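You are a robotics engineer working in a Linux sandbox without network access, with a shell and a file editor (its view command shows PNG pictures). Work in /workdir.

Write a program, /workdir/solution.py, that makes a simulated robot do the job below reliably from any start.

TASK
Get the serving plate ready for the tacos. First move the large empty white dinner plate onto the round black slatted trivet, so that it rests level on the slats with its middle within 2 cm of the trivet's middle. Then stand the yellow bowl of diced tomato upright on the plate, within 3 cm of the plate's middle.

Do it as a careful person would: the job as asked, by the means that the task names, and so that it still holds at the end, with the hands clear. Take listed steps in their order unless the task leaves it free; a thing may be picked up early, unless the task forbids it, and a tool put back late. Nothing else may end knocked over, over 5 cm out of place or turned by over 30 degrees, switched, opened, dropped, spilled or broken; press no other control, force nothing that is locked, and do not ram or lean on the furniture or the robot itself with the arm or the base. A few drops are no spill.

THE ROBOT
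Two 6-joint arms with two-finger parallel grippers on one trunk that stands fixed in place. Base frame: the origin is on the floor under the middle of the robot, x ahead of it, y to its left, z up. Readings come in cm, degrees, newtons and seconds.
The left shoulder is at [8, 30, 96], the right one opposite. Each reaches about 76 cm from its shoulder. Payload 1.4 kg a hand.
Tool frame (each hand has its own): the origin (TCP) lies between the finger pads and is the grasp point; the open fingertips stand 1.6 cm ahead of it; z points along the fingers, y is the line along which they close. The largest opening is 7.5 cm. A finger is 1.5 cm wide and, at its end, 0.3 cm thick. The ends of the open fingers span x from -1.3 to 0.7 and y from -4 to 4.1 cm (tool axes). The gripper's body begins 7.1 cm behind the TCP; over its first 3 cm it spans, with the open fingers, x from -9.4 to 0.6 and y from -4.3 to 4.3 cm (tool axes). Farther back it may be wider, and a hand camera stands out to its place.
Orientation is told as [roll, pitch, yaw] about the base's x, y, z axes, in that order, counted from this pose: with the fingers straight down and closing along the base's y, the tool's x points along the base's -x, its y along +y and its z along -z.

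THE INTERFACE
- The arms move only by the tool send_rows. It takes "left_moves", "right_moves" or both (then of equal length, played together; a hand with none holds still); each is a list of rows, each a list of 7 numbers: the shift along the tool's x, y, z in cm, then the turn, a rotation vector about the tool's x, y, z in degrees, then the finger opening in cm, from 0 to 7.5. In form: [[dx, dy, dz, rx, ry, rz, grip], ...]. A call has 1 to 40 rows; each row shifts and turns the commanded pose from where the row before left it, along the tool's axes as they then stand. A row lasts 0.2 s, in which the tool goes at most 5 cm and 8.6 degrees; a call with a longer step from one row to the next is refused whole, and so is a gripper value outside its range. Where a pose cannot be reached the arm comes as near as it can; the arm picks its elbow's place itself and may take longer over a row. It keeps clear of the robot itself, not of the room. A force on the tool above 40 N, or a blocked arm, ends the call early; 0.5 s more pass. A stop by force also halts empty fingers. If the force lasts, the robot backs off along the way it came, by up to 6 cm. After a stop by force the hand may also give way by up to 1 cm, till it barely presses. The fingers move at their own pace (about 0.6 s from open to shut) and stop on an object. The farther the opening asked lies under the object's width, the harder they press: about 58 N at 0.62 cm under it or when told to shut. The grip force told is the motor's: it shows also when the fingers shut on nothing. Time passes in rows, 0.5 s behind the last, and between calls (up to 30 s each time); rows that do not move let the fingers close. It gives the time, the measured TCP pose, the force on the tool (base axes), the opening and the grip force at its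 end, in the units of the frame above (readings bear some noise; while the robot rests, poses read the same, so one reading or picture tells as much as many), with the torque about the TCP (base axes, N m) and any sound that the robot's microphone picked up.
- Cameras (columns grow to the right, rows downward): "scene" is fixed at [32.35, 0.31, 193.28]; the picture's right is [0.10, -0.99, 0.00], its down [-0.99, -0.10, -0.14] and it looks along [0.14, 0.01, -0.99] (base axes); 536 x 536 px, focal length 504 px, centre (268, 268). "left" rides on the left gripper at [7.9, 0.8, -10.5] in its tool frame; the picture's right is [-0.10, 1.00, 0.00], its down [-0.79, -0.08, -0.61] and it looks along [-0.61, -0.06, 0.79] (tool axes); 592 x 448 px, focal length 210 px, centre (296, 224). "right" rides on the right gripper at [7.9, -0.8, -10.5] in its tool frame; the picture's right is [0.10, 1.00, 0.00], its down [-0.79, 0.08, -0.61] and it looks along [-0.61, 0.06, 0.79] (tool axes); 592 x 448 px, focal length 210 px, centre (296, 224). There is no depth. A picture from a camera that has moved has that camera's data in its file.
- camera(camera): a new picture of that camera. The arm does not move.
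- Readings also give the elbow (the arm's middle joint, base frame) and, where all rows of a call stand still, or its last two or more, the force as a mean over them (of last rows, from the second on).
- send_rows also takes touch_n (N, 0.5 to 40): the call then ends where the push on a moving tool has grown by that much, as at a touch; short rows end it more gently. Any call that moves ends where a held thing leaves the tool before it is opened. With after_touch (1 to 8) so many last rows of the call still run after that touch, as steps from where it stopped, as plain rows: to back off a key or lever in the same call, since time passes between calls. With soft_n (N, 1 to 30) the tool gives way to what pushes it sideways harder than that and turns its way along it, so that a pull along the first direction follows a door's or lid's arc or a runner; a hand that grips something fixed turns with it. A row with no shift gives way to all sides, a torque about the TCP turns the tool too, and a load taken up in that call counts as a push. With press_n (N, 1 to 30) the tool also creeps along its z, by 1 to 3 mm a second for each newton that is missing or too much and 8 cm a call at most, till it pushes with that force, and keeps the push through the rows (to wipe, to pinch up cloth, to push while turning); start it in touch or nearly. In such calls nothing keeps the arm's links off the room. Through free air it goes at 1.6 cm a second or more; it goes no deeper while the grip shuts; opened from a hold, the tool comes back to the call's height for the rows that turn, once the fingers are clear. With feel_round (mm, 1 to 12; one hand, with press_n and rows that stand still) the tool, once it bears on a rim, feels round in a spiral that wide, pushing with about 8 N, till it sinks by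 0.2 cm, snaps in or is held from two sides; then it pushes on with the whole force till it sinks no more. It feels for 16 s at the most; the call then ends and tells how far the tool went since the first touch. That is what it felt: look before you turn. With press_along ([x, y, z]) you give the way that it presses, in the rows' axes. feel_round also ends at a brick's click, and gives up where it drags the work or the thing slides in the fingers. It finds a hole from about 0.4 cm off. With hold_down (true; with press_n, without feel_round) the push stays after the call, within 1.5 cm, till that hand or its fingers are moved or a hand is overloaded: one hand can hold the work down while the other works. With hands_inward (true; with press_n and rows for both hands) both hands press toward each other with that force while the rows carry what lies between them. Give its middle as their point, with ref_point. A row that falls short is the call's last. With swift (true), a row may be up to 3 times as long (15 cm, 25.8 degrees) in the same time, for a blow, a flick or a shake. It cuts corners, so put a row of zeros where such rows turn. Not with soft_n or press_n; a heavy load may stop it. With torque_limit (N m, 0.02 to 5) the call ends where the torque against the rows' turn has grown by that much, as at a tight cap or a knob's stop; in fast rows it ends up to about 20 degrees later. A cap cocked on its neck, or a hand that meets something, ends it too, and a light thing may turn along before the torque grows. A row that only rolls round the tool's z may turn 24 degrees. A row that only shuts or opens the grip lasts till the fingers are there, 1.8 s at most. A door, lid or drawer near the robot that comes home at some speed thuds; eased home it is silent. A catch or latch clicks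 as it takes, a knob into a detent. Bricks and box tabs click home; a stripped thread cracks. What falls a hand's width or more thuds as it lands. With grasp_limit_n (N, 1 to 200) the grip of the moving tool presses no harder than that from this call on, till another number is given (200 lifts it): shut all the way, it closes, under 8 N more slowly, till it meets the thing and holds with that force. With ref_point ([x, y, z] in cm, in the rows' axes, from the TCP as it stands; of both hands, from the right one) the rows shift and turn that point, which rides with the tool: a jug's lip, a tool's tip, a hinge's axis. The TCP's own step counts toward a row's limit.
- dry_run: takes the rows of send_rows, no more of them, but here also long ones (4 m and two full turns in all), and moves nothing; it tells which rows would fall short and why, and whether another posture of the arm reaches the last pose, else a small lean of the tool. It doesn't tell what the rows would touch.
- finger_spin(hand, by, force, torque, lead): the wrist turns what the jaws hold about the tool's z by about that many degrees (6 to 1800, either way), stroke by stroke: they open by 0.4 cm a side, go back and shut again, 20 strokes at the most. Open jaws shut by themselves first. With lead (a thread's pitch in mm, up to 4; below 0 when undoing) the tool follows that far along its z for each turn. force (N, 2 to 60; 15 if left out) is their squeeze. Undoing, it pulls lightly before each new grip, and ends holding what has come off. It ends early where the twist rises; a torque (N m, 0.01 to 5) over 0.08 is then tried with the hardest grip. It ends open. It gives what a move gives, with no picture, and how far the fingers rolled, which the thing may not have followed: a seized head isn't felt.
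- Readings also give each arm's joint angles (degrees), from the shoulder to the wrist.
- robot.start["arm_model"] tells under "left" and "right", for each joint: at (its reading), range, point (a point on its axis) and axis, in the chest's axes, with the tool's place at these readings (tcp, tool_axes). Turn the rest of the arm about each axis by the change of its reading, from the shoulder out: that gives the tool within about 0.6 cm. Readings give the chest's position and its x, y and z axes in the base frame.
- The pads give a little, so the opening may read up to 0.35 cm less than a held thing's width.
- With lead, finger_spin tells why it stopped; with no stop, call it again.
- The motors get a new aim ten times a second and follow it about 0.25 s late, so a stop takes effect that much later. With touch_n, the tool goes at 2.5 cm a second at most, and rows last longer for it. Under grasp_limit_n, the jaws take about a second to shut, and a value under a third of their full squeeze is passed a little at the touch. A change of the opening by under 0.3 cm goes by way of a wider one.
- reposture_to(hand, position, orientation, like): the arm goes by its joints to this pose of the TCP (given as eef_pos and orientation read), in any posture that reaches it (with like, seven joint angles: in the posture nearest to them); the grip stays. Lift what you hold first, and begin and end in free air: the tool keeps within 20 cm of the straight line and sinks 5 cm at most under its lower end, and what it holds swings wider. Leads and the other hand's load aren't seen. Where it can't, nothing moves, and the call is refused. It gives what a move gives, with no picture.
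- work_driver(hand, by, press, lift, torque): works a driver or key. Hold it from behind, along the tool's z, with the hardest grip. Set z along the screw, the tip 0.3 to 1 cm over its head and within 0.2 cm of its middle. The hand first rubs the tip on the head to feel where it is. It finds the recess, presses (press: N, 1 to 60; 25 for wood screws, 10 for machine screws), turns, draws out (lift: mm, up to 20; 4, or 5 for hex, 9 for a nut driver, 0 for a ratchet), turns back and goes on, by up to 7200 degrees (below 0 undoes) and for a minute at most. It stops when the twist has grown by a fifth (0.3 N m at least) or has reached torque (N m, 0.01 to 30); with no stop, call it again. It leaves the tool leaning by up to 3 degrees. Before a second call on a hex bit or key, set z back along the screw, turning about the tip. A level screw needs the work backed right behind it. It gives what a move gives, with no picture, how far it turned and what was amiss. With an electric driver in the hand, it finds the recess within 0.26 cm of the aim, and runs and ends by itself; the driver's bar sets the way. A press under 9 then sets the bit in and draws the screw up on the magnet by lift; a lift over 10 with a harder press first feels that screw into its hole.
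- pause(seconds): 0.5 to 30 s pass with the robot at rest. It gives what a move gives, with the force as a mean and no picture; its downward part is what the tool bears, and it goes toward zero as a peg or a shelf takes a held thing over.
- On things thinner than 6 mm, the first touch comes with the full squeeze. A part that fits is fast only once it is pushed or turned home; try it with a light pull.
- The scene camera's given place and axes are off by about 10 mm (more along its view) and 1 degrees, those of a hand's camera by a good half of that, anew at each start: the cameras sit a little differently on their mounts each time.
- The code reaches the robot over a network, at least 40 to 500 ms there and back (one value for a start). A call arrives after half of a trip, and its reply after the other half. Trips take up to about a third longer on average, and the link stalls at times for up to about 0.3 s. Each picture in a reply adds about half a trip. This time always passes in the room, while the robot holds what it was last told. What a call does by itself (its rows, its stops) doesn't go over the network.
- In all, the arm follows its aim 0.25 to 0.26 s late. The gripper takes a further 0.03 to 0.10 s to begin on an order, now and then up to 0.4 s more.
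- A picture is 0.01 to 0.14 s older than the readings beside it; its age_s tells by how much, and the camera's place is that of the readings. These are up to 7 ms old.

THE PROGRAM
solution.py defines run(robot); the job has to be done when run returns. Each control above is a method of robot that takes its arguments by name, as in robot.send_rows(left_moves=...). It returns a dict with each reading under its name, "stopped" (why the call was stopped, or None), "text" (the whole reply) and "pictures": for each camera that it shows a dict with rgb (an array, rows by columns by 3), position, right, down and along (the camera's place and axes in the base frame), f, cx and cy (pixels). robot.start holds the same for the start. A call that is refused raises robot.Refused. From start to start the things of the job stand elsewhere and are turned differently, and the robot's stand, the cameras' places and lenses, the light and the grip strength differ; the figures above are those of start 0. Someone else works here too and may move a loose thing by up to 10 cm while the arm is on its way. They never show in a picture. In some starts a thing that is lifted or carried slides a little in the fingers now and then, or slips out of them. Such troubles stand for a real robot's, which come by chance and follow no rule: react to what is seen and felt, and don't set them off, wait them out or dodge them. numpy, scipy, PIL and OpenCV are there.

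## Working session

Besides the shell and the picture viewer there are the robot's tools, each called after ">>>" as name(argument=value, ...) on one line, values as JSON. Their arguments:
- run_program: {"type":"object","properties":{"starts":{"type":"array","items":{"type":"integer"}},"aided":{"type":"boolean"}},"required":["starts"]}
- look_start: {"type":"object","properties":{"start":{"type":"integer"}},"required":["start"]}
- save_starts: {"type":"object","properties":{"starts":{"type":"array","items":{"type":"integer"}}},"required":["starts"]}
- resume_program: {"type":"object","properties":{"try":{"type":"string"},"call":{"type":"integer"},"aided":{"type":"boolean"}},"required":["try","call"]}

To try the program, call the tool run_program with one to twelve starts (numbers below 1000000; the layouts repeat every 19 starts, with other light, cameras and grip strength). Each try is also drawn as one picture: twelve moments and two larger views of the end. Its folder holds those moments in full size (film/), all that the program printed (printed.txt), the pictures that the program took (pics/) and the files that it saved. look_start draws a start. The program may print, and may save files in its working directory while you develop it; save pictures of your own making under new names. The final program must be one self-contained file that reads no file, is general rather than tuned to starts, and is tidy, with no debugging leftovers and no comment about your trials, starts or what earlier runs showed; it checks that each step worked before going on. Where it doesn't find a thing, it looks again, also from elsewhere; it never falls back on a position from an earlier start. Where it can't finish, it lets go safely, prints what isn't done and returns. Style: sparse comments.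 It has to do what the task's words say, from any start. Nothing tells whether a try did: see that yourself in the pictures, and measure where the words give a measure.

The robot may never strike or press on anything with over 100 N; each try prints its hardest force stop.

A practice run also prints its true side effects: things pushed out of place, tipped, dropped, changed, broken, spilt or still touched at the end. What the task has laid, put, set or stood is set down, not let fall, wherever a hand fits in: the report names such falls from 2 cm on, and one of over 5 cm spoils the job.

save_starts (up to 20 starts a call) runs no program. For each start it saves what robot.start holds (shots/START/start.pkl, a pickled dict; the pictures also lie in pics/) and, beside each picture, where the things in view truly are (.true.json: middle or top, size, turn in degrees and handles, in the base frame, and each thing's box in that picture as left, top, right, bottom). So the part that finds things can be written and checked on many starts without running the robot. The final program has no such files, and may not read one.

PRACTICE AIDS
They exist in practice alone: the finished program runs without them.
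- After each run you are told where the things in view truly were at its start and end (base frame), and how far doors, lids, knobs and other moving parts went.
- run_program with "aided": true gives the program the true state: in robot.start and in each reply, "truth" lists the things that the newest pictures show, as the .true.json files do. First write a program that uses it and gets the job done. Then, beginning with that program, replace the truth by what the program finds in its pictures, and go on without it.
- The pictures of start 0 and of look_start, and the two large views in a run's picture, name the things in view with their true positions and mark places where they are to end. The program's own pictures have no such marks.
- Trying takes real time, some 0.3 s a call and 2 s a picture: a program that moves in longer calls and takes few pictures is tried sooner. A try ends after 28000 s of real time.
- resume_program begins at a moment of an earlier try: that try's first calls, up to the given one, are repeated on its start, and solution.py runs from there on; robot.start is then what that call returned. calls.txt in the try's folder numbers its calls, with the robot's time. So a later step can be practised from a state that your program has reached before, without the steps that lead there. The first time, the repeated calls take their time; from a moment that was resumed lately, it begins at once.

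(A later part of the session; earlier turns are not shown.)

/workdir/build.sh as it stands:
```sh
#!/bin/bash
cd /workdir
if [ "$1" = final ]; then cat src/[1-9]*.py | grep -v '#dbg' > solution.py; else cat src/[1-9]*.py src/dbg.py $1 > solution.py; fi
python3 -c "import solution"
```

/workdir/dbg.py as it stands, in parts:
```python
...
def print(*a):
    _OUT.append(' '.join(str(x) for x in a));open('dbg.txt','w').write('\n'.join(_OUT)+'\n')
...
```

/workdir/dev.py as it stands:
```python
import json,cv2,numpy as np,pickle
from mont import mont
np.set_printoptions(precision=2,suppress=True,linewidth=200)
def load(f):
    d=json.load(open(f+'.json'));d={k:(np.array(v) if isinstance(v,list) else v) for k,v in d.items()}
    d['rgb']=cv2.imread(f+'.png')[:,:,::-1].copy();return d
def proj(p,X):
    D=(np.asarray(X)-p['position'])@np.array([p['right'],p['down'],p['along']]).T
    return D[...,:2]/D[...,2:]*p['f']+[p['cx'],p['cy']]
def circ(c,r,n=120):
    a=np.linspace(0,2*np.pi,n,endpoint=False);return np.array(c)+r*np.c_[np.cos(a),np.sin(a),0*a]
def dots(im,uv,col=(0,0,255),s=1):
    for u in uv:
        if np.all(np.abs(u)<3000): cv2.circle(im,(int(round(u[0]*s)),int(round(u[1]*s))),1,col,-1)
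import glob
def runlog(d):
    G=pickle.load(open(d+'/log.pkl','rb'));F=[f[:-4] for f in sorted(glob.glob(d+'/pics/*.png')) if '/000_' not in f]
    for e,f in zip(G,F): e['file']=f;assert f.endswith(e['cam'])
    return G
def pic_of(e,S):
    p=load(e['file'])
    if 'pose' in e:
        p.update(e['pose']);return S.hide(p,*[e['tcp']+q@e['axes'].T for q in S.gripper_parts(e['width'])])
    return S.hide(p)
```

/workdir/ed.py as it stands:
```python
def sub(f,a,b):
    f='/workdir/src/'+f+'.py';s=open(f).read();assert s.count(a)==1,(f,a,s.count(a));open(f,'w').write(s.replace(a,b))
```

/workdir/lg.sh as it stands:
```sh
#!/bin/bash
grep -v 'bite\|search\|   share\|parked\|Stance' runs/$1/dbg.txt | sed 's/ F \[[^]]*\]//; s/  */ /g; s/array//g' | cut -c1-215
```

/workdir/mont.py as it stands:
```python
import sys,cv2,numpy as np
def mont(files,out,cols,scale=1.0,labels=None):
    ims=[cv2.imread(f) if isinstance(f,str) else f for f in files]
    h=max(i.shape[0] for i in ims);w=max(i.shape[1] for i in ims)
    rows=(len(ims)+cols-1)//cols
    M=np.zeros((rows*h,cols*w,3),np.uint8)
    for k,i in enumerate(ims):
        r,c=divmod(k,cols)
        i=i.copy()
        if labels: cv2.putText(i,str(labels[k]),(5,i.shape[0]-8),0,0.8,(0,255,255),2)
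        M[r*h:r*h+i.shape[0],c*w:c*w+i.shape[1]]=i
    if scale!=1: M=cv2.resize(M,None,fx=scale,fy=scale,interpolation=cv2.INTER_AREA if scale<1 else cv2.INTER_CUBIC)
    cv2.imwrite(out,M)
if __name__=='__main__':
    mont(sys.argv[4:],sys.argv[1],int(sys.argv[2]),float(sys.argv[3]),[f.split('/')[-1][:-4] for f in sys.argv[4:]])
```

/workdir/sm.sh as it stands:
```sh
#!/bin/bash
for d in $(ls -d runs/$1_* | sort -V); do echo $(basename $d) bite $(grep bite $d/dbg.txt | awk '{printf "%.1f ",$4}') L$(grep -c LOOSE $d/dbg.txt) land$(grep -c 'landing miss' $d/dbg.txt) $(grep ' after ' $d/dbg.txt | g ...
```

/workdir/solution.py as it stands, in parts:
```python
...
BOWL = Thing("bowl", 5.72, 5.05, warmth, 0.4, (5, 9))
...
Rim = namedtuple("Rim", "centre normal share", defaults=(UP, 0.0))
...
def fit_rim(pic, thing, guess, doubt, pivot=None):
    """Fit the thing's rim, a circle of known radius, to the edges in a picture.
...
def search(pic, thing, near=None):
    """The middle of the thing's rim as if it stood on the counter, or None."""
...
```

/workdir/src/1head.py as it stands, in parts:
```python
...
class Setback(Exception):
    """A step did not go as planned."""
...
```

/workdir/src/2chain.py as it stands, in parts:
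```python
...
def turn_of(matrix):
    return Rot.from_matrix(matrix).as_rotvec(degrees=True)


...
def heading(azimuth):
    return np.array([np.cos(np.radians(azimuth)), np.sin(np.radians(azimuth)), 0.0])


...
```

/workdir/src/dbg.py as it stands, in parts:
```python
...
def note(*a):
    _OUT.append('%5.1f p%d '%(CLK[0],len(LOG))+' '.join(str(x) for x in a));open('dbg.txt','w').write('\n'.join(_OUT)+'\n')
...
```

>>> run_program(starts=[19,51,12,20,2,43,52,55,56,57,58,35], aided=true)

```text
start 19: the program ran to its end; ended at 128 s after 84 calls; force stops 0; side effects: none; picture: runs/033_start19/film.png
truly, at the start (base frame, cm): dinner plate middle [52.1, -25.7, 91.2], turned 10.0 degrees; trivet middle [49.3, 6.3, 90.8], turned -169.0 degrees; tomato bowl middle [64.2, 26.3, 92.6], turned 43.0 degrees; packet drawer middle [59.6, -33.9, 74.2], slid to 0.0 (shut 0.0, open 34.0); utensil drawer middle [59.6, 50.6, 74.2], slid to 0.0 (shut 0.0, open 34.0); linen drawer middle [59.6, 8.4, 74.2], slid to 0.0 (shut 0.0, open 34.0)
truly, at the end (base frame, cm): dinner plate middle [49.7, 6.3, 92.8], turned 44.0 degrees; trivet middle [49.3, 6.3, 90.8], turned -169.0 degrees; tomato bowl middle [51.0, 6.3, 94.7], turned 12.0 degrees
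truly, parts that move: packet drawer slides from 0 (shut) to 340 (open) mm: 0 at the start, 0 to 0 on the way, 0 at the end; utensil drawer slides from 0 (shut) to 340 (open) mm: 0 at the start, 0 to 0 on the way, 0 at the end; linen drawer slides from 0 (shut) to 340 (open) mm: 0 at the start, 0 to 0 on the way, 0 at the end; lid release button slides from 0 (shut) to 4 (open) mm: -0 at the start, -0 to -0 on the way, -0 at the end
Setback: stopped in row 10 (left hand): the held thing left the tool; the commanded pose is now the measured one
Done: the plate is on the trivet and the bowl stands on the plate.

start 51: the program ran to its end; ended at 508 s after 298 calls; force stops 0; side effects: something was spilt; picture: runs/033_start51/film.png
truly, at the start (base frame, cm): dinner plate middle [50.0, -38.6, 91.2], turned 94.0 degrees; trivet middle [45.1, -3.1, 90.8], turned -80.0 degrees; tomato bowl middle [56.2, 15.2, 92.6], turned 26.0 degrees; packet drawer middle [54.6, -38.9, 74.2], slid to 0.0 (shut 0.0, open 34.0); utensil drawer middle [54.6, 45.6, 74.2], slid to 0.0 (shut 0.0, open 34.0); linen drawer middle [54.6, 3.4, 74.2], slid to 0.0 (shut 0.0, open 34.0); small bowl middle [67.0, 49.5, 92.0], turned -90.0 degrees
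truly, at the end (base frame, cm): dinner plate middle [45.9, -3.3, 92.8], turned 160.0 degrees; tomato bowl middle [46.7, -3.6, 94.7], turned -5.0 degrees; packet drawer middle [54.6, -38.9, 74.2], slid to 0.0 (shut 0.0, open 34.0); black air fryer plug middle [64.0, -58.8, 106.2], turned -180.0 degrees
truly, parts that move: packet drawer slides from 0 (shut) to 340 (open) mm: 0 at the start, 0 to 0 on the way, 0 at the end; utensil drawer slides from 0 (shut) to 340 (open) mm: 0 at the start, 0 to 0 on the way, 0 at the end; linen drawer slides from 0 (shut) to 340 (open) mm: 0 at the start, 0 to 0 on the way, 0 at the end; lid release button slides from 0 (shut) to 4 (open) mm: -0 at the start, -0 to -0 on the way, -0 at the end; cook button slides from 0 (shut) to 2 (open) mm: -0 at the start, -0 to -0 on the way, -0 at the end; warm button slides from 0 (shut) to 2 (open) mm: -0 at the start, -0 to -0 on the way, -0 at the end
Setback: stopped in row 9 (left hand): the held thing left the tool; the commanded pose is now the measured one
Setback: the bowl is in the plate's way
Setback: the bowl does not sit firmly in the fingers
Done: the plate is on the trivet and the bowl stands on the plate.

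start 12: the program ran to its end; ended at 92 s after 66 calls; force stops 0; side effects: none; picture: runs/033_start12/film.png
truly, at the start (base frame, cm): dinner plate middle [49.1, -39.7, 91.2], turned -89.0 degrees; trivet middle [42.9, 5.5, 90.8], turned -91.0 degrees; tomato bowl middle [54.9, 30.1, 92.6], turned 76.0 degrees; utensil drawer middle [54.6, 45.6, 74.2], slid to 0.0 (shut 0.0, open 34.0); packet drawer middle [54.6, -38.9, 74.2], slid to 0.0 (shut 0.0, open 34.0); linen drawer middle [54.6, 3.4, 74.2], slid to 0.0 (shut 0.0, open 34.0); small bowl middle [67.0, 49.5, 92.0], turned -90.0 degrees
truly, at the end (base frame, cm): dinner plate middle [43.6, 5.6, 92.8], turned -33.0 degrees; tomato bowl middle [44.2, 5.8, 94.7], turned 36.0 degrees; packet drawer middle [54.6, -38.9, 74.2], slid to 0.0 (shut 0.0, open 34.0); utensil drawer middle [54.6, 45.6, 74.2], slid to 0.0 (shut 0.0, open 34.0); black air fryer plug middle [64.0, -58.8, 106.2], turned -180.0 degrees
truly, parts that move: utensil drawer slides from 0 (shut) to 340 (open) mm: 0 at the start, 0 to 0 on the way, 0 at the end; packet drawer slides from 0 (shut) to 340 (open) mm: 0 at the start, 0 to 0 on the way, 0 at the end; linen drawer slides from 0 (shut) to 340 (open) mm: 0 at the start, 0 to 0 on the way, 0 at the end; lid release button slides from 0 (shut) to 4 (open) mm: -0 at the start, -0 to -0 on the way, -0 at the end
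Done: the plate is on the trivet and the bowl stands on the plate.

start 20: the program ran to its end; ended at 119 s after 63 calls; force stops 0; side effects: none; picture: runs/033_start20/film.png
truly, at the start (base frame, cm): dinner plate middle [52.3, -28.8, 91.2], turned 14.0 degrees; trivet middle [49.9, 7.9, 90.8], turned 71.0 degrees; tomato bowl middle [51.3, 30.1, 92.6], turned 29.0 degrees; packet drawer middle [59.6, -28.9, 74.2], slid to 0.0 (shut 0.0, open 34.0); linen drawer middle [59.6, 13.4, 74.2], slid to 0.0 (shut 0.0, open 34.0); utensil drawer middle [59.6, 55.6, 74.2], slid to 0.0 (shut 0.0, open 34.0)
truly, at the end (base frame, cm): dinner plate middle [50.7, 7.6, 92.8], turned 49.0 degrees; trivet middle [49.9, 7.9, 90.8], turned 71.0 degrees; tomato bowl middle [52.0, 7.4, 94.7], turned -3.0 degrees; packet drawer middle [59.6, -28.9, 74.2], slid to 0.0 (shut 0.0, open 34.0); black air fryer plug middle [69.0, -48.8, 106.2], turned -180.0 degrees
truly, parts that move: packet drawer slides from 0 (shut) to 340 (open) mm: 0 at the start, 0 to 0 on the way, 0 at the end; linen drawer slides from 0 (shut) to 340 (open) mm: 0 at the start, 0 to 0 on the way, 0 at the end; utensil drawer slides from 0 (shut) to 340 (open) mm: 0 at the start, 0 to 0 on the way, 0 at the end; lid release button slides from 0 (shut) to 4 (open) mm: -0 at the start, -0 to -0 on the way, -0 at the end; cook button slides from 0 (shut) to 2 (open) mm: -0 at the start, -0 to -0 on the way, -0 at the end
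Done: the plate is on the trivet and the bowl stands on the plate.

start 2: the program ran to its end; ended at 87 s after 63 calls; force stops 0; side effects: none; picture: runs/033_start2/film.png
truly, at the start (base frame, cm): dinner plate middle [52.3, -35.3, 91.2], turned 73.0 degrees; trivet middle [47.5, -2.0, 90.8], turned 124.0 degrees; tomato bowl middle [46.1, 18.7, 92.6], turned 140.0 degrees; packet drawer middle [59.6, -38.9, 74.2], slid to 0.0 (shut 0.0, open 34.0); utensil drawer middle [59.6, 45.6, 74.2], slid to 0.0 (shut 0.0, open 34.0); linen drawer middle [59.6, 3.4, 74.2], slid to 0.0 (shut 0.0, open 34.0)
truly, at the end (base frame, cm): dinner plate middle [48.1, -1.9, 92.8], turned 113.0 degrees; tomato bowl middle [49.5, -1.9, 94.7], turned 115.0 degrees
truly, parts that move: packet drawer slides from 0 (shut) to 340 (open) mm: 0 at the start, 0 to 0 on the way, 0 at the end; utensil drawer slides from 0 (shut) to 340 (open) mm: 0 at the start, 0 to 0 on the way, 0 at the end; linen drawer slides from 0 (shut) to 340 (open) mm: 0 at the start, 0 to 0 on the way, 0 at the end; lid release button slides from 0 (shut) to 4 (open) mm: -0 at the start, -0 to -0 on the way, -0 at the end; cook button slides from 0 (shut) to 2 (open) mm: -0 at the start, -0 to -0 on the way, -0 at the end; warm button slides from 0 (shut) to 2 (open) mm: -0 at the start, -0 to -0 on the way, -0 at the end
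Done: the plate is on the trivet and the bowl stands on the plate.

start 43: the program ran to its end; ended at 111 s after 74 calls; force stops 0; side effects: none; picture: runs/033_start43/film.png
truly, at the start (base frame, cm): dinner plate middle [55.2, -27.7, 91.2], turned -2.0 degrees; trivet middle [55.2, 4.5, 90.8], turned 104.0 degrees; tomato bowl middle [55.4, 26.2, 92.6], turned -180.0 degrees; utensil drawer middle [64.6, 50.6, 74.2], slid to 0.0 (shut 0.0, open 34.0); linen drawer middle [64.6, 8.4, 74.2], slid to 0.0 (shut 0.0, open 34.0); packet drawer middle [64.6, -33.9, 74.2], slid to 0.0 (shut 0.0, open 34.0); small bowl middle [77.0, 54.5, 92.0], turned -90.0 degrees
truly, at the end (base frame, cm): dinner plate middle [55.1, 4.9, 92.8], turned 33.0 degrees; tomato bowl middle [54.9, 4.8, 94.7], turned 146.0 degrees
truly, parts that move: utensil drawer slides from 0 (shut) to 340 (open) mm: 0 at the start, 0 to 0 on the way, 0 at the end; linen drawer slides from 0 (shut) to 340 (open) mm: 0 at the start, 0 to 0 on the way, 0 at the end; packet drawer slides from 0 (shut) to 340 (open) mm: 0 at the start, 0 to 0 on the way, 0 at the end; cook button slides from 0 (shut) to 2 (open) mm: -0 at the start, -0 to -0 on the way, -0 at the end; lid release button slides from 0 (shut) to 4 (open) mm: -0 at the start, -0 to -0 on the way, -0 at the end
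Setback: the plate is not where it was
Done: the plate is on the trivet and the bowl stands on the plate.

start 52: the program ran to its end; ended at 96 s after 66 calls; force stops 0; side effects: none; picture: runs/033_start52/film.png
truly, at the start (base frame, cm): dinner plate middle [47.8, -28.7, 91.2], turned 171.0 degrees; trivet middle [49.1, 3.7, 90.8], turned 39.0 degrees; tomato bowl middle [52.7, 34.2, 92.6], turned -144.0 degrees; black air fryer plug middle [64.0, -48.8, 106.2], turned -180.0 degrees; cooking spoon middle [75.5, -21.5, 91.5], turned 68.0 degrees; packet drawer middle [54.6, -28.9, 74.2], slid to 0.0 (shut 0.0, open 34.0); linen drawer middle [54.6, 13.4, 74.2], slid to 0.0 (shut 0.0, open 34.0); utensil drawer middle [54.6, 55.6, 74.2], slid to 0.0 (shut 0.0, open 34.0)
truly, at the end (base frame, cm): dinner plate middle [48.2, 4.0, 92.8], turned -153.0 degrees; tomato bowl middle [47.8, 3.9, 94.7], turned 172.0 degrees; black air fryer plug middle [64.0, -48.8, 106.2], turned -180.0 degrees; packet drawer middle [54.6, -28.9, 74.2], slid to 0.0 (shut 0.0, open 34.0); linen drawer middle [54.6, 13.4, 74.2], slid to 0.0 (shut 0.0, open 34.0)
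truly, parts that move: packet drawer slides from 0 (shut) to 340 (open) mm: 0 at the start, 0 to 0 on the way, 0 at the end; linen drawer slides from 0 (shut) to 340 (open) mm: 0 at the start, 0 to 0 on the way, 0 at the end; utensil drawer slides from 0 (shut) to 340 (open) mm: 0 at the start, 0 to 0 on the way, 0 at the end; cook button slides from 0 (shut) to 2 (open) mm: -0 at the start, -0 to -0 on the way, -0 at the end; lid release button slides from 0 (shut) to 4 (open) mm: -0 at the start, -0 to -0 on the way, -0 at the end; warm button slides from 0 (shut) to 2 (open) mm: -0 at the start, -0 to -0 on the way, -0 at the end
Done: the plate is on the trivet and the bowl stands on the plate.

start 55: the program ran to its end; ended at 101 s after 73 calls; force stops 0; side effects: none; picture: runs/033_start55/film.png
truly, at the start (base frame, cm): dinner plate middle [51.4, -15.7, 91.2], turned 174.0 degrees; trivet middle [54.5, 17.0, 90.8], turned 80.0 degrees; tomato bowl middle [51.6, 37.9, 92.6], turned 117.0 degrees; packet drawer middle [59.6, -28.9, 74.2], slid to 0.0 (shut 0.0, open 34.0); linen drawer middle [59.6, 13.4, 74.2], slid to 0.0 (shut 0.0, open 34.0); utensil drawer middle [59.6, 55.6, 74.2], slid to 0.0 (shut 0.0, open 34.0)
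truly, at the end (base frame, cm): dinner plate middle [54.1, 17.3, 92.8], turned -156.0 degrees; tomato bowl middle [53.9, 17.1, 94.7], turned 89.0 degrees
truly, parts that move: packet drawer slides from 0 (shut) to 340 (open) mm: 0 at the start, 0 to 0 on the way, 0 at the end; linen drawer slides from 0 (shut) to 340 (open) mm: 0 at the start, 0 to 0 on the way, 0 at the end; utensil drawer slides from 0 (shut) to 340 (open) mm: 0 at the start, 0 to 0 on the way, 0 at the end; lid release button slides from 0 (shut) to 4 (open) mm: -0 at the start, -0 to -0 on the way, -0 at the end; cook button slides from 0 (shut) to 2 (open) mm: -0 at the start, -0 to -0 on the way, -0 at the end
Done: the plate is on the trivet and the bowl stands on the plate.

start 56: the program ran to its end; ended at 92 s after 65 calls; force stops 0; side effects: none; picture: runs/033_start56/film.png
truly, at the start (base frame, cm): dinner plate middle [52.6, -31.1, 91.2], turned 3.0 degrees; trivet middle [51.2, -1.6, 90.8], turned -59.0 degrees; tomato bowl middle [53.3, 25.7, 92.6], turned 64.0 degrees; packet drawer middle [59.6, -33.9, 74.2], slid to 0.0 (shut 0.0, open 34.0); utensil drawer middle [59.6, 50.6, 74.2], slid to 0.0 (shut 0.0, open 34.0); linen drawer middle [59.6, 8.4, 74.2], slid to 0.0 (shut 0.0, open 34.0)
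truly, at the end (base frame, cm): dinner plate middle [51.1, -1.6, 92.8], turned 31.0 degrees; tomato bowl middle [50.5, -2.0, 94.7], turned 27.0 degrees; packet drawer middle [59.6, -33.9, 74.2], slid to 0.0 (shut 0.0, open 34.0)
truly, parts that move: packet drawer slides from 0 (shut) to 340 (open) mm: 0 at the start, 0 to 0 on the way, 0 at the end; utensil drawer slides from 0 (shut) to 340 (open) mm: 0 at the start, 0 to 0 on the way, 0 at the end; linen drawer slides from 0 (shut) to 340 (open) mm: 0 at the start, 0 to 0 on the way, 0 at the end; lid release button slides from 0 (shut) to 4 (open) mm: -0 at the start, -0 to -0 on the way, -0 at the end; cook button slides from 0 (shut) to 2 (open) mm: -0 at the start, -0 to -0 on the way, -0 at the end; warm button slides from 0 (shut) to 2 (open) mm: -0 at the start, -0 to -0 on the way, -0 at the end
Done: the plate is on the trivet and the bowl stands on the plate.

start 57: the program ran to its end; ended at 96 s after 67 calls; force stops 0; side effects: none; picture: runs/033_start57/film.png
truly, at the start (base frame, cm): dinner plate middle [52.1, -25.7, 91.2], turned 10.0 degrees; trivet middle [49.3, 6.3, 90.8], turned -169.0 degrees; tomato bowl middle [64.2, 26.3, 92.6], turned 43.0 degrees; packet drawer middle [59.6, -33.9, 74.2], slid to 0.0 (shut 0.0, open 34.0); utensil drawer middle [59.6, 50.6, 74.2], slid to 0.0 (shut 0.0, open 34.0); linen drawer middle [59.6, 8.4, 74.2], slid to 0.0 (shut 0.0, open 34.0)
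truly, at the end (base frame, cm): dinner plate middle [49.5, 6.4, 92.8], turned 43.0 degrees; tomato bowl middle [51.0, 6.1, 94.7], turned 12.0 degrees
truly, parts that move: packet drawer slides from 0 (shut) to 340 (open) mm: 0 at the start, 0 to 0 on the way, 0 at the end; utensil drawer slides from 0 (shut) to 340 (open) mm: 0 at the start, 0 to 0 on the way, 0 at the end; linen drawer slides from 0 (shut) to 340 (open) mm: 0 at the start, 0 to 0 on the way, 0 at the end; lid release button slides from 0 (shut) to 4 (open) mm: -0 at the start, -0 to -0 on the way, -0 at the end
Done: the plate is on the trivet and the bowl stands on the plate.

start 58: the program ran to its end; ended at 93 s after 65 calls; force stops 0; side effects: none; picture: runs/033_start58/film.png
truly, at the start (base frame, cm): dinner plate middle [52.3, -28.8, 91.2], turned 14.0 degrees; trivet middle [49.9, 7.9, 90.8], turned 71.0 degrees; tomato bowl middle [51.3, 30.1, 92.6], turned 29.0 degrees; packet drawer middle [59.6, -28.9, 74.2], slid to 0.0 (shut 0.0, open 34.0); linen drawer middle [59.6, 13.4, 74.2], slid to 0.0 (shut 0.0, open 34.0); utensil drawer middle [59.6, 55.6, 74.2], slid to 0.0 (shut 0.0, open 34.0)
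truly, at the end (base frame, cm): dinner plate middle [49.6, 7.5, 92.8], turned 51.0 degrees; tomato bowl middle [49.8, 7.4, 94.7], turned -4.0 degrees; packet drawer middle [59.6, -28.9, 74.2], slid to 0.0 (shut 0.0, open 34.0); black air fryer plug middle [69.0, -48.8, 106.2], turned -180.0 degrees
truly, parts that move: packet drawer slides from 0 (shut) to 340 (open) mm: 0 at the start, 0 to 0 on the way, 0 at the end; linen drawer slides from 0 (shut) to 340 (open) mm: 0 at the start, 0 to 0 on the way, 0 at the end; utensil drawer slides from 0 (shut) to 340 (open) mm: 0 at the start, 0 to 0 on the way, 0 at the end; lid release button slides from 0 (shut) to 4 (open) mm: -0 at the start, -0 to -0 on the way, -0 at the end
Done: the plate is on the trivet and the bowl stands on the plate.

start 35: the program ran to its end; ended at 105 s after 73 calls; force stops 0; side effects: none; picture: runs/033_start35/film.png
truly, at the start (base frame, cm): dinner plate middle [49.1, -20.3, 91.2], turned -90.0 degrees; trivet middle [41.0, 6.6, 90.8], turned -89.0 degrees; tomato bowl middle [44.9, 29.5, 92.6], turned -159.0 degrees; packet drawer middle [54.6, -33.9, 74.2], slid to 0.0 (shut 0.0, open 34.0); utensil drawer middle [54.6, 50.6, 74.2], slid to 0.0 (shut 0.0, open 34.0); linen drawer middle [54.6, 8.4, 74.2], slid to 0.0 (shut 0.0, open 34.0); small bowl middle [67.0, 54.5, 92.0], turned -90.0 degrees
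truly, at the end (base frame, cm): dinner plate middle [41.2, 6.6, 92.8], turned -52.0 degrees; tomato bowl middle [42.4, 6.5, 94.7], turned 157.0 degrees; packet drawer middle [54.6, -33.9, 74.2], slid to 0.0 (shut 0.0, open 34.0); black air fryer plug middle [64.0, -53.8, 106.2], turned -180.0 degrees
truly, parts that move: packet drawer slides from 0 (shut) to 340 (open) mm: 0 at the start, 0 to 0 on the way, 0 at the end; utensil drawer slides from 0 (shut) to 340 (open) mm: 0 at the start, 0 to 0 on the way, 0 at the end; linen drawer slides from 0 (shut) to 340 (open) mm: 0 at the start, 0 to 0 on the way, 0 at the end; cook button slides from 0 (shut) to 2 (open) mm: -0 at the start, -0 to -0 on the way, -0 at the end; warm button slides from 0 (shut) to 2 (open) mm: -0 at the start, -0 to -0 on the way, -0 at the end; lid release button slides from 0 (shut) to 4 (open) mm: -0 at the start, -0 to -0 on the way, -0 at the end
Setback: the plate is not where it was
Done: the plate is on the trivet and the bowl stands on the plate.
```

```bash
cd /workdir && ./sm.sh 033; grep -c eased runs/033_*/dbg.txt | tr '\n' ' '; echo; ./lg.sh 033_start51 | grep -v 'settle' | awk '$1>55 && $1<215' | grep -v 'track\|carry\|route' | cut -c1-205 | head -60
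```

```text
033_start2 bite 3.8 3.8 4.0 4.1 4.3 4.5 2.4 2.4 2.4 2.4 2.5 L0 land1 tilt 0.6 tilt 0.1 true 0 0 0
033_start12 bite 4.0 4.1 4.1 4.3 4.3 4.4 2.3 2.2 2.3 2.1 2.1 2.1 L0 land1 tilt 1.1 tilt 1.1 true 0 0 0
033_start19 bite 4.0 4.0 4.0 4.0 3.9 3.8 1.7 1.6 2.8 2.8 2.8 2.8 3.0 L0 land1 tilt 0.7 tilt 0.7 true 0 0 0
033_start20 bite 3.9 3.7 3.7 3.8 3.8 3.8 2.2 2.1 2.2 2.1 2.1 L0 land1 tilt 0.9 tilt 0.8 true 0 0 0
033_start35 bite 3.9 3.8 3.7 4.0 3.9 3.7 2.3 2.1 2.1 2.2 2.1 2.2 L0 land1 tilt 1.5 tilt 0.6 true 0 0 0
033_start43 bite 3.8 3.8 3.8 3.9 3.9 4.0 2.4 2.2 2.2 2.2 2.3 L0 land1 tilt 0.7 tilt 0.5 true 0 0 0
033_start51 bite 4.1 4.4 4.3 4.7 4.6 4.5 2.9 2.8 2.9 2.8 2.8 2.8 2.6 1.8 1.7 1.6 3.8 3.9 3.6 3.5 2.4 2.4 2.4 2.4 2.4 2.4 2.4 2.5 2.3 2.3 2.0 4.3 4.6 1.2 0.2 4.0 4.0 4.0 4.1 2.4 2.3 2.2 2.2 2.2 2.2 L1 land3 tilt 0.8 tilt 12.7 tilt 0.2 tilt 12.8 tilt 0.2 tilt 0.7 true 0 0 0
033_start52 bite 4.0 4.0 4.2 4.3 4.3 4.2 2.5 2.3 2.4 2.4 2.4 2.4 L0 land1 tilt 0.8 tilt 0.4 true 0 0 0
033_start55 bite 3.9 3.9 3.9 3.9 3.9 3.9 3.9 4.1 4.3 2.3 2.3 2.2 2.2 2.3 L0 land1 tilt 0.7 tilt 0.7 true 0 0 0
033_start56 bite 4.0 4.1 4.0 3.8 3.8 3.9 2.2 2.2 2.2 2.2 2.2 2.2 L0 land1 tilt 1.0 tilt 0.4 true 0 0 0
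033_start57 bite 3.8 3.7 3.6 3.7 3.6 3.5 2.2 2.2 2.2 2.2 2.2 2.9 L0 land1 tilt 0.6 tilt 1.4 true 0 0 0
033_start58 bite 3.8 3.7 3.5 3.7 3.6 3.6 2.6 2.4 2.5 2.5 2.6 L0 land1 tilt 0.7 tilt 0.7 true 0 0 0
runs/033_start12/dbg.txt:0 runs/033_start19/dbg.txt:2 runs/033_start2/dbg.txt:0 runs/033_start20/dbg.txt:0 runs/033_start35/dbg.txt:0 runs/033_start43/dbg.txt:1 runs/033_start51/dbg.txt:49 runs/033_start52/dbg.txt:0 runs/033_start55/dbg.txt:0 runs/033_start56/dbg.txt:0 runs/033_start57/dbg.txt:0 runs/033_start58/dbg.txt:0 
 59.4 p17 survey (('T', [45.1, -3.1, 90.8], 0), ([ 0.13, 2.6 , -0.05])) (('P', [44.9, -3.5, 92.8], 0), ([ 0.03, 2.61, -0.1 ])) (('B', [56.2, 15.2, 92.6], 0), ([ 0.25, 2.77, -0.07]))
 63.8 p18 view0 [ 47.68 20.32 105.19] lag [ 0.01 -0.27 -0.14] p 70.4 w 3.2 share 0.58 d [ 2.65 -5.24 -0.78] tilt 9.9 err [ 2.9 -2.48 -0.85] ('B', [56.2, 15.2, 92.6], 0)
 63.8 p18 eased 11.2 [ 53.64 14.22 102.78]
 66.7 p19 view1 [ 53.3 14.22 102.68] lag [0.34 0. 0.1 ] p 54.8 w 3.2 share 0.82 d [-3.28 2.34 -0.05] tilt 11.9 err [ 1.09 -0.93 1.61] ('B', [56.2, 15.2, 92.6], 0)
 69.2 p20 view2 [50.72 16.3 98.95] lag [-0.15 0.29 -0.43] p 64.5 w 3.2 share 0.88 d [-0.6 0.7 0.17] tilt 12.1 err [ 0.49 -0.23 1.78] ('B', [56.2, 15.2, 92.6], 0)
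 71.9 p21 view3 [51.86 16.3 95.35] lag [ 0.12 0.16 -0.45] p 65.0 w 3.2 share 0.74 d [-0.56 0.32 -0.4 ] tilt 12.3 err [-0.07 0.09 1.38] ('B', [56.2, 15.2, 92.6], 0)
 75.2 p21 shut [51.73 16.54 94.41] lag [-0.31 0.24 0.08] p 65.2 w 0.64 50.1
 78.0 p21 shut [51.74 16.53 94.41] lag [-0.32 0.25 0.08] p 65.2 w 0.67 30.0
 80.5 p22 inspect [51.97 16.3 97.47] lag [ 0.78 -0.16 1.31] p 64.7 w 0.65 share 0.69 moved [-0.63 -0.78 0.54] n [-9.33 2.05] miss [ 0.03 0.91 -0.99] err [-0.21 -0.24 1.7 ] ('B', [56.4, 14.1, 95.2], 5)
 80.5 p23 eased 4.3 [ 53.05 17. 103.76]
 84.7 p24 inspect [ 52.43 16.83 102.04] lag [0.62 0.17 1.72] p 64.7 w 0.64 share 0.66 moved [ 0.07 -0.06 -0.07] n [-9.05 2.73] miss [-0.49 0.48 -0.1 ] err [0.04 0.05 1.71] ('B', [56.7, 14.3, 99.7], 5)
 84.7 p24 eased 4.0 [ 52.99 17.05 103.84]
 84.7 p24 eased 3.7 [ 50.57 13.51 103.88]
 84.7 p24 eased 5.2 [ 48.17 9.95 103.93]
 84.7 p24 eased 8.6 [ 45.77 6.37 103.99]
 84.7 p24 eased 17.4 [ 43.39 2.77 104.06]
 89.5 p25 inspect [ 42.83 3.14 102.1 ] lag [ 0.56 -0.37 1.96] p 57.8 w 0.65 share 0.68 moved [-0.02 0. 0.04] n [-12.03 10.28] miss [-0.72 0.53 -0.93] err [-0.51 -0.11 1.82] ('B', [46.6, -0.1, 100.3], 4)
 89.5 p25 plate share 0.32 [ 1.43 -1.62 -0.82] [-3.29 0.74] [ 1.14 -1.69 0.54] [-0.51 -0.11 1.82]
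 89.5 p25 eased 13.2 [ 43.41 2.75 104. ]
 89.5 p25 eased 13.2 [ 43.05 -1.93 100. ]
 92.5 p26 inspect [41.94 -1.28 98.6 ] lag [ 1.11 -0.65 1.4 ] p 61.0 w 0.65 share 0.68 moved [-0.04 0.02 -0.02] n [-9.06 9.05] miss [-0.03 0.3 -1.16] err [-0.43 -0.29 1.84] ('B', [45.7, -4.4, 96.5], 1)
 92.5 p26 plate share 0.14 [0.24 0.48 1.66] [-0.88 1.26] [ 1.39 -1.21 2.2 ] [-0.43 -0.29 1.84]
 92.5 p27 eased 13.3 [ 43.08 -1.94 100.01]
 92.5 p27 eased 16.3 [ 43.01 -1.87 103.24]
 96.1 p28 inspect [ 42.16 -1.48 100.69] lag [ 0.85 -0.39 2.55] p 58.9 w 0.65 share 0.68 moved [ 0.05 -0.02 -0.03] n [-10.52 10.47] miss [-0.36 0.59 -0.19] err [-0.43 -0.16 1.88] ('B', [45.9, -4.7, 98.7], 2
 96.1 p28 eased 16.3 [ 42.98 -1.85 103.27]
 96.1 p28 eased 16.3 [ 43.25 -1.64 103.3 ]
 98.1 p29 inspect [ 42.43 -1.52 101.3 ] lag [ 0.82 -0.12 2. ] p 57.9 w 0.65 share 0.68 moved [0.01 0.01 0. ] n [-11.01 11. ] miss [-0.4 0.88 -0.89] err [-0.33 0. 1.86] ('B', [45.8, -5.1, 99.4], 3)
 98.1 p29 eased 16.1 [ 43.24 -1.65 103.29]
 98.1 p29 eased 1.6 [43.33 -1.74 99.06]
101.3 p30 inspect [42.58 -1.62 98.11] lag [ 0.75 -0.12 0.95] p 70.5 w 0.65 share 0.54 moved [ 1.26 -4.47 -0.54] n [ 11.5 -11.5] miss [-0.12 3.79 -0.34] err [ 1.47 -5.08 1.14] ('B', [45.7, -4.9, 95.3], 10)
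105.9 p30 landed [42.41 1.05 96.18] lag [-0.6 1.65 -2.17] p 48.6 w 0.6
109.8 p31 after [39.93 3.83 99.83] lag [0.38 0.26 1.13] p 55.0 w 3.25 share 0.52 [-0.61 0.76 2.34] tilt 12.7 ('P', [44.9, -3.4, 92.8], 0) ('T', [45.1, -3.1, 90.8], 0) ('B', [44.6, -1.5, 94.7], 0)
113.8 p32 survey (('T', [45.1, -3.1, 90.8], 0), ([ 0.13, 2.6 , -0.05])) (('P', [44.9, -3.4, 92.8], 0), ([ 0.03, 2.53, -0.1 ])) (('B', [44.6, -1.5, 94.7], 0), ([ 0.04, 2.59, -0.02]))
113.8 p33 aside [53.6 21.2]
113.8 p33 eased 2.0 [ 37.36 12.98 108.18]
113.8 p33 eased 3.9 [ 37.55 9.76 107.78]
113.8 p33 eased 6.0 [ 37.44 6.48 107.2 ]
123.6 p34 view0 [ 37.38 7.36 106.84] lag [ 0.06 -0.88 0.36] p 65.3 w 3.25 share 0.81 d [ 1.05 -3.98 3.43] tilt 12.0 err [ 1.09 -1.39 3.4 ] ('B', [44.6, -1.5, 94.7], 0)
123.6 p34 eased 1.6 [ 40.76 3.89 104.99]
125.8 p35 view1 [ 40.71 4.6 104.72] lag [ 0.05 -0.71 0.27] p 69.4 w 3.25 share 0.86 d [-0.32 0.2 -0.96] tilt 11.8 err [ 0.77 -1.19 2.45] ('B', [44.6, -1.5, 94.7], 0)
127.5 p36 view2 [ 41.21 3.71 101.48] lag [ 0.1 -0.56 -0.01] p 70.8 w 3.25 share 0.79 d [-0.27 0.53 -0.38] tilt 11.8 err [ 0.5 -0.66 2.06] ('B', [44.6, -1.5, 94.7], 0)
131.1 p37 view3 [42.25 2.27 96.9 ] lag [-0.13 -1.02 0.23] p 71.3 w 3.25 share 0.63 d [-0.58 0.29 -0.76] tilt 13.0 err [-0.08 -0.36 1.31] ('B', [44.6, -1.5, 94.7], 0)
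134.6 p37 shut [42.29 2.26 96.9 ] lag [-0.64 -0.15 -0.47] p 68.8 w 0.65 48.6
137.3 p37 shut [42.06 2.53 96.65] lag [-0.41 -0.42 -0.22] p 69.8 w 0.72 30.9
140.4 p38 inspect [42.34 2.81 99.94] lag [ 0.55 -0.92 1.16] p 69.8 w 0.4 share 0.68 moved [-0.28 -0.25 -0.72] n [0.45 3.21] miss [0.06 0.14 0.35] err [ 0.44 -0.57 1.75] ('B', [44.7, -1.1, 95.9], 9)
140.4 p38 eased 1.8 [ 43.08 2.23 105.16]
143.3 p39 inspect [ 42.73 3.19 103.94] lag [ 0.35 -0.96 1.22] p 69.6 w 0.41 share 0.71 moved [ 0.03 -0.15 0.06] n [-1.99 2.42] miss [-0.58 -0.16 -0.46] err [ 0.17 -0.84 1.81] ('B', [45.4, -0.6, 99.9], 9)
143.3 p39 eased 2.9 [ 43.04 2.39 105.15]
143.3 p39 eased 1.5 [ 44.33 6.89 105.1 ]
143.3 p39 eased 1.6 [ 45.73 11.25 105.05]
143.3 p39 eased 3.2 [ 47.26 15.5 105.02]
143.3 p39 eased 6.8 [ 48.94 19.65 105.01]
148.9 p40 inspect [ 48.25 20. 103.17] lag [ 0.69 -0.35 1.84] p 66.9 w 0.41 share 0.71 moved [ 0.01 -0.11 -0.01] n [-5.74 1.95] miss [-0.52 -0.09 0.03] err [ 0.39 -0.1 1.7 ] ('B', [53.1, 18.6, 99.5], 7)
153.7 p40 landed [48.33 20.15 96.83] lag [-0.11 -0.38 -0.82] p 71.4 w 0.41
156.5 p40 eased 1.0 [ 46.17 19.87 102.96]
162.0 p41 survey (('T', [45.1, -3.1, 90.8], 0), ([ 0.13, 2.6 , -0.05])) (('P', [44.9, -3.4, 92.8], 0), ([ 0.03, 2.52, -0.1 ])) (('B', [53.4, 18.8, 92.6], 0), ([ 0.25, 2.87, -0.07]))
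166.9 p42 view0 [ 28.53 -5.2 103.1 ] lag [-0.03 -0.03 -0.6 ] p 32.5 w 3.48 share 0.70 d [-0.36 -3.24 0.26] tilt 0.6 err [-0.33 -0.72 0.16] ('P', [44.9, -3.4, 92.8], 0)
168.7 p43 view1 [28.81 -7.12 99.67] lag [ 0.14 -0.35 -0.35] p 26.5 w 3.48 share 0.70 d [ 0.1 -0.18 -0.09] tilt 0.2 err [-0.19 -0.98 0.13] ('P', [44.9, -3.4, 92.8], 0)
171.7 p44 view2 [29.35 -7.62 95.31] lag [ 0.2 -0.24 -0.64] p 24.0 w 3.48 share 0.69 d [-0.06 0.02 -0.04] tilt 0.2 err [-0.23 -0.96 0.14] ('P', [44.9, -3.4, 92.8], 0)
```

```bash
cd /workdir && cat v3.py; cat u4.py; nproc
```

```text
import os;os.environ['OMP_NUM_THREADS']='1';os.environ['OPENBLAS_NUM_THREADS']='1'
from dev import *
import solution as S,re,sys
from multiprocessing import Pool
cv2.setNumThreads(1)
w=lambda c:np.tanh((c[...,0]-c[...,2])/70)
F={'w':w,
'w+R':lambda c:w(c)+c[...,0]/200,
'w+R2':lambda c:w(c)+(c[...,0]/255)**2*0.8,
'max':lambda c:np.maximum(w(c),(c[...,0]-170)/160),
'lin':lambda c:np.tanh((c[...,0]-0.75*c[...,2]-25)/70),
'lin6':lambda c:np.tanh((c[...,0]-0.6*c[...,2]-45)/70),
}
items=[]
for d in sorted(glob.glob('runs/01[34]_*')+glob.glob('runs/02[02]_*')):
    G=runlog(d)
    for l in open(d+'/dbg.txt'):
        m=re.search(r' p(\d+) (view\d|inspect)',l)
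        if m and "'B'" in l: items.append((d,m[2],G[int(m[1])-1]))
def f(it):
    d,k,e=it;p=pic_of(e,S);T=e['truth']['tomato bowl'];c=np.array(T['centre'])+2.52*S.UP;o=[]
    for n,ft in F.items():
        r=S.fit_rim(p,S.BOWL._replace(feature=ft),S.Rim(c),(4,1,4) if k=='view0' else (1.5,1,4),e['tcp'])
        o.append([r.share,*(r.centre-c),*np.degrees(r.normal[:2])])
    return o
R=np.array(Pool(os.cpu_count()).map(f,items));pickle.dump((items,R),open('v3.pkl','wb'))
best=R[np.arange(len(R)),R[:,:,0].argmax(1)]
for kind in('view','insp'):
  s=np.array([i[1][:4]==kind for i in items]);print(kind,s.sum())
  for j,n in enumerate(F):
    dc=np.linalg.norm(R[s,j,1:4]-best[s,1:4],axis=1);dt=np.linalg.norm(R[s,j,4:]-best[s,4:],axis=1)
    print('%5s'%n,'share',np.percentile(R[s,j,0],[0,5,50]),'dc',np.percentile(dc,[50,95,100]),'dt',np.percentile(dt,[50,95,100]),'bias',(R[s,j,1:]-R[s,0,1:]).mean(0))
from dev import *
import solution as S
from solution import *
N=[];S.note=lambda *a:N.append(a[-1])
V=[]
for s in range(59):
    p=hide(load(f'shots/{s}/pics/000_scene'));T={x['name']:np.array(x['centre'][:2]) for x in json.load(open(f'shots/{s}/pics/000_scene.true.json'))['things']}
    N.clear();A={t:search(p,t) for t in (PLATE,TRIVET,BOWL)}
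    o=' '.join('%.1f'%apart(c,T[NAMES[t.name]]) if c is not None else 'NONE' for t,c in A.items())+' '.join(N).replace('score','|').replace('vis 1.00','').replace('   share','')
    N.clear();q=hide(p,*[body_of(t,Rim(c)) for t,c in A.items()]);B=[search(q,t) for t in A]
    print(s,o,'  false:',[b for b in B if b is not None],' '.join(N).replace('score','|').replace('vis','').replace('   share','sh'))
    if s in (0,2,9,15,17,22,34,36):
        im=p['rgb'][:,:,::-1].copy()
        for t,col in((BOWL,(0,255,255)),(PLATE,(255,0,0))):
            for c in bare_spots(p,t,A[t]): cv2.circle(im,tuple(project(p,above(c,0)).astype(int).tolist()),3,col,-1)
        V.append(im)
mont(V,'a.png',4,.7)
2
```

```bash
cd /workdir && cat > v4.py <<'E'
import os;os.environ['OMP_NUM_THREADS']='1';os.environ['OPENBLAS_NUM_THREADS']='1'
from dev import *
import solution as S,re,sys
from multiprocessing import Pool
cv2.setNumThreads(1)
w=lambda c:np.tanh((c[...,0]-c[...,2])/70)
F={'w+R':lambda c:w(c)+c[...,0]/200,
'w+min':lambda c:w(c)+np.minimum(c[...,0],1.35*c[...,1])/200,
}
items=[]
for d in sorted(glob.glob('runs/02[57]_*')+glob.glob('runs/033_*')):
    G=runlog(d)
    for l in open(d+'/dbg.txt'):
        m=re.search(r' p(\d+) (view0)',l)
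        if m and "'B'" in l: items.append((d,m[2],G[int(m[1])-1]));break
def f(it):
    d,k,e=it;p=pic_of(e,S);T=e['truth']['tomato bowl'];c=np.array(T['centre'])+2.52*S.UP;o=[]
    for n,ft in F.items():
      B=S.BOWL._replace(feature=ft)
      ref=S.fit_rim(p,B,S.Rim(c),(1.5,1,3),e['tcp']);q=[]
      for off in ([3,0,0],[0,3,0],[-3,0,0],[0,-3,0]):
        r=S.fit_rim(p,B,S.Rim(c+off),(4,1,4),e['tcp'])
        q.append([ref.share,r.share,np.linalg.norm(r.centre-ref.centre),np.degrees(np.linalg.norm(r.normal-ref.normal))])
      o.append(q)
    return o
R=np.array(Pool(2).map(f,items))
for j,n in enumerate(F):
    print(n,'ref',np.percentile(R[:,j,0,0],[0,10,50]),'share',np.percentile(R[:,j,:,1],[0,5,50]),'dt',np.percentile(R[:,j,:,3],[50,90,100]),'bad',(R[:,j,:,3]>3).sum(),'of',R[:,j,:,3].size)
    for i,it in enumerate(items):
        if R[i,j,:,3].max()>3: print('   ',it[0],R[i,j,0,0].round(2),R[i,j,:,1],R[i,j,:,3])
E
time python3 v4.py
```

```text
w+R ref [0.74 0.81 0.88] share [0.57 0.77 0.89] dt [ 0.17  0.41 12.52] bad 3 of 144
    runs/027_start51 0.74 [0.57 0.61 0.74 0.74] [12.52  6.42  0.18  0.46]
    runs/033_start51 0.75 [0.58 0.78 0.74 0.73] [11.92  0.21  0.24  0.63]
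w+min ref [0.73 0.8  0.89] share [0.73 0.76 0.89] dt [0.16 0.34 0.78] bad 0 of 144
real	0m43.940s
user	1m15.938s
sys	0m2.489s
```

```bash
cd /workdir && python3 - <<'E'
from ed import sub
sub('1head','''    return np.tanh((rgb[..., 0] - rgb[..., 2]) / 70) + rgb[..., 0] / 200
''','''    return np.tanh((rgb[..., 0] - rgb[..., 2]) / 70) + np.minimum(rgb[..., 0], 1.35 * rgb[..., 1]) / 200
''')
sub('4hand','''        self.skew = self.read_axes.T @ righting @ self.axes
''','''        skew = self.read_axes.T @ righting @ self.axes
        note('  skew %.1f'%np.linalg.norm(turn_of(skew)))  #dbg
        if np.linalg.norm(turn_of(skew)) > 10:
            return rim
        self.skew = skew
''')
sub('6job','return 11 if distance > 19','return 20 if distance > 19')
sub('5grasp','''        rim = fit_rim(pic, self.thing, self.rim, (0.09 * self.thing.radius, 0.4, 4), arm.tcp)
''','''        play = 0.09 * self.thing.radius
        rim = fit_rim(pic, self.thing, self.rim, (play, 0.4, 4), arm.tcp)
''')
sub('5grasp','(2, 1.5, 10), arm.tcp))','(2 * play, 1, 10), arm.tcp))')
E
./build.sh; python3 u4.py > u4new.txt; grep -c NONE u4new.txt; grep -vc 'false: \[\]' u4new.txt; awk '{print $4,$9,$10,$11,$12,$13}' u4new.txt | sort -k5 | head -5; head -3 u4new.txt; head -3 u4.txt; ./lg.sh 033_start19 | awk '$1>68 && $1<100' | cut -c1-200
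```

```text
0
0
3.0| 1.00 | 0.70 0.76 false:
1.8| 1.00 | 0.68 0.81 false:
2.0| 1.00 | 0.72 0.85 false:
2.6| 1.00 | 0.84 0.87 false:
0.7| 1.00 | 0.68 0.88 false:
0 1.4 1.8 2.0| 0.67   0.83 | 0.68   1.00 | 0.84   0.99   false: [] | 0.26  0.64 | 0.32  1.00 sh 0.31 | 0.00  0.00
1 1.8 1.9 1.8| 0.60   0.80 | 0.71   1.00 | 0.68   0.81   false: [] | 0.17  0.66 | 0.31  1.00 sh 0.34 | 0.00  -0.00
2 1.4 1.3 1.0| 0.69   0.90 | 0.50   0.84 | 0.82   0.91   false: [] | 0.15  0.66 | 0.30  0.81 | 0.17  1.00
0 1.4 1.8 2.0| 0.67   0.83 | 0.68   1.00 | 0.84   0.99   false: [] | 0.26  0.64 | 0.32  1.00 sh 0.31 | 0.00  0.00
1 1.8 1.9 1.8| 0.60   0.80 | 0.71   1.00 | 0.68   0.81   false: [] | 0.17  0.66 | 0.31  1.00 sh 0.34 | 0.00  -0.00
2 1.4 1.3 1.0| 0.69   0.90 | 0.50   0.84 | 0.83   0.91   false: [] | 0.15  0.66 | 0.30  0.81 | 0.17  1.00
 69.1 p21 view3 [58.88 27.6 93.69] lag [-0.09 0.26 -0.79] p 65.1 w 3.19 share 0.73 d [ 0.06 -0.17 -0.05] tilt 0.3 err [-0.1 1.03 -0.61] ('B', [64.2, 26.3, 92.6], 0)
 72.0 p21 shut [58.52 27.39 93.61] lag [ 0.34 0.16 -0.05] p 66.4 w 0.56 34.7
 74.7 p22 inspect [58.74 27.32 95.03] lag [0.8 0.08 1.9 ] p 65.6 w 0.5 share 0.64 moved [ 0.18 -0.34 -0.59] n [-7.95 0.08] miss [-0.68 0.4 0.67] err [-0.44 0.81 -0.44] ('B', [64.5, 25.9, 93.7], 8)
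 77.6 p23 inspect [57.08 25.9 97.03] lag [ 0.91 -0.05 0.95] p 72.9 w 0.43 share 0.64 moved [ 0.09 -0.05 -0.1 ] n [-0.54 -1.55] miss [-0.11 -0.16 -0.49] err [-0.08 0.73 -0.33] ('B', [62.6, 24.3, 94.8],
 77.6 p24 eased 7.3 [ 57.72 25.93 103.39]
 81.6 p24 STOP [ 57.73 25.66 102.35] lag [-0.01 0.27 1.04] p 63.8 w 0.0 ["left joints allow a turn about the tool's z of: [30.0, -30.0]", 'stopped in row 10 (left hand): the held thing left the tool; 
 81.6 p24 SETBACK stopped in row 10 (left hand): the held thing left the tool; the commanded pose is now the measured one
 83.5 p24 eased 8.6 [ 55.69 25.9 109.3 ]
 89.0 p25 survey (('T', [49.3, 6.3, 90.8], 0), ([-0.35, 1.33, -0.05])) (('P', [49.7, 6.3, 92.8], 0), ([-0.35, 1.24, -0.1 ])) (('B', [59.3, 24.5, 92.6], 0), ([-0.63, 1.13, -0.07]))
 89.0 p25 route bowl 1.54 left None
 93.5 p26 view0 [ 49.36 26.82 104.62] lag [ 0.35 -0.45 0.43] p 71.5 w 3.19 share 0.89 d [ 0.27 0.2 -0.27] tilt 0.7 err [-0.35 1.33 -0.35] ('B', [59.3, 24.5, 92.6], 0)
 95.2 p27 view1 [ 51.28 26.59 100.74] lag [ 0.43 -0.28 0.08] p 71.2 w 3.19 share 0.79 d [ 0.08 -0.05 -0.07] tilt 0.2 err [-0.23 1.17 -0.37] ('B', [59.3, 24.5, 92.6], 0)
 96.8 p28 view2 [52.07 26.42 97.96] lag [ 0.44 -0.22 0.01] p 71.0 w 3.19 share 0.76 d [ 0.01 -0.08 -0.06] tilt 0.1 err [-0.21 1.09 -0.41] ('B', [59.3, 24.5, 92.6], 0)
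 99.0 p29 view3 [53.47 26.13 93.73] lag [ 0.4 -0.12 0.05] p 71.3 w 3.19 share 0.71 d [ 0.03 -0.16 -0.12] tilt 0.3 err [-0.16 0.93 -0.51] ('B', [59.3, 24.5, 92.6], 0)
```

```bash
cd /workdir && python3 - <<'E'
from ed import sub
sub('6job','''        goal = plate + 1.2 * self.tippy * heading(0)
''','''        if load.bite < self.least_bite:
            self.least_bite -= 0.25
            raise Setback("the bowl has slid in the fingers")
        goal = plate + 1.2 * self.tippy * heading(0)
''')
sub('6job','''        self.reaching, self.load = None, None
''','''        self.reaching, self.load, self.least_bite = None, None, 1.85
''')
E
./build.sh
```

```text
(no output)
```

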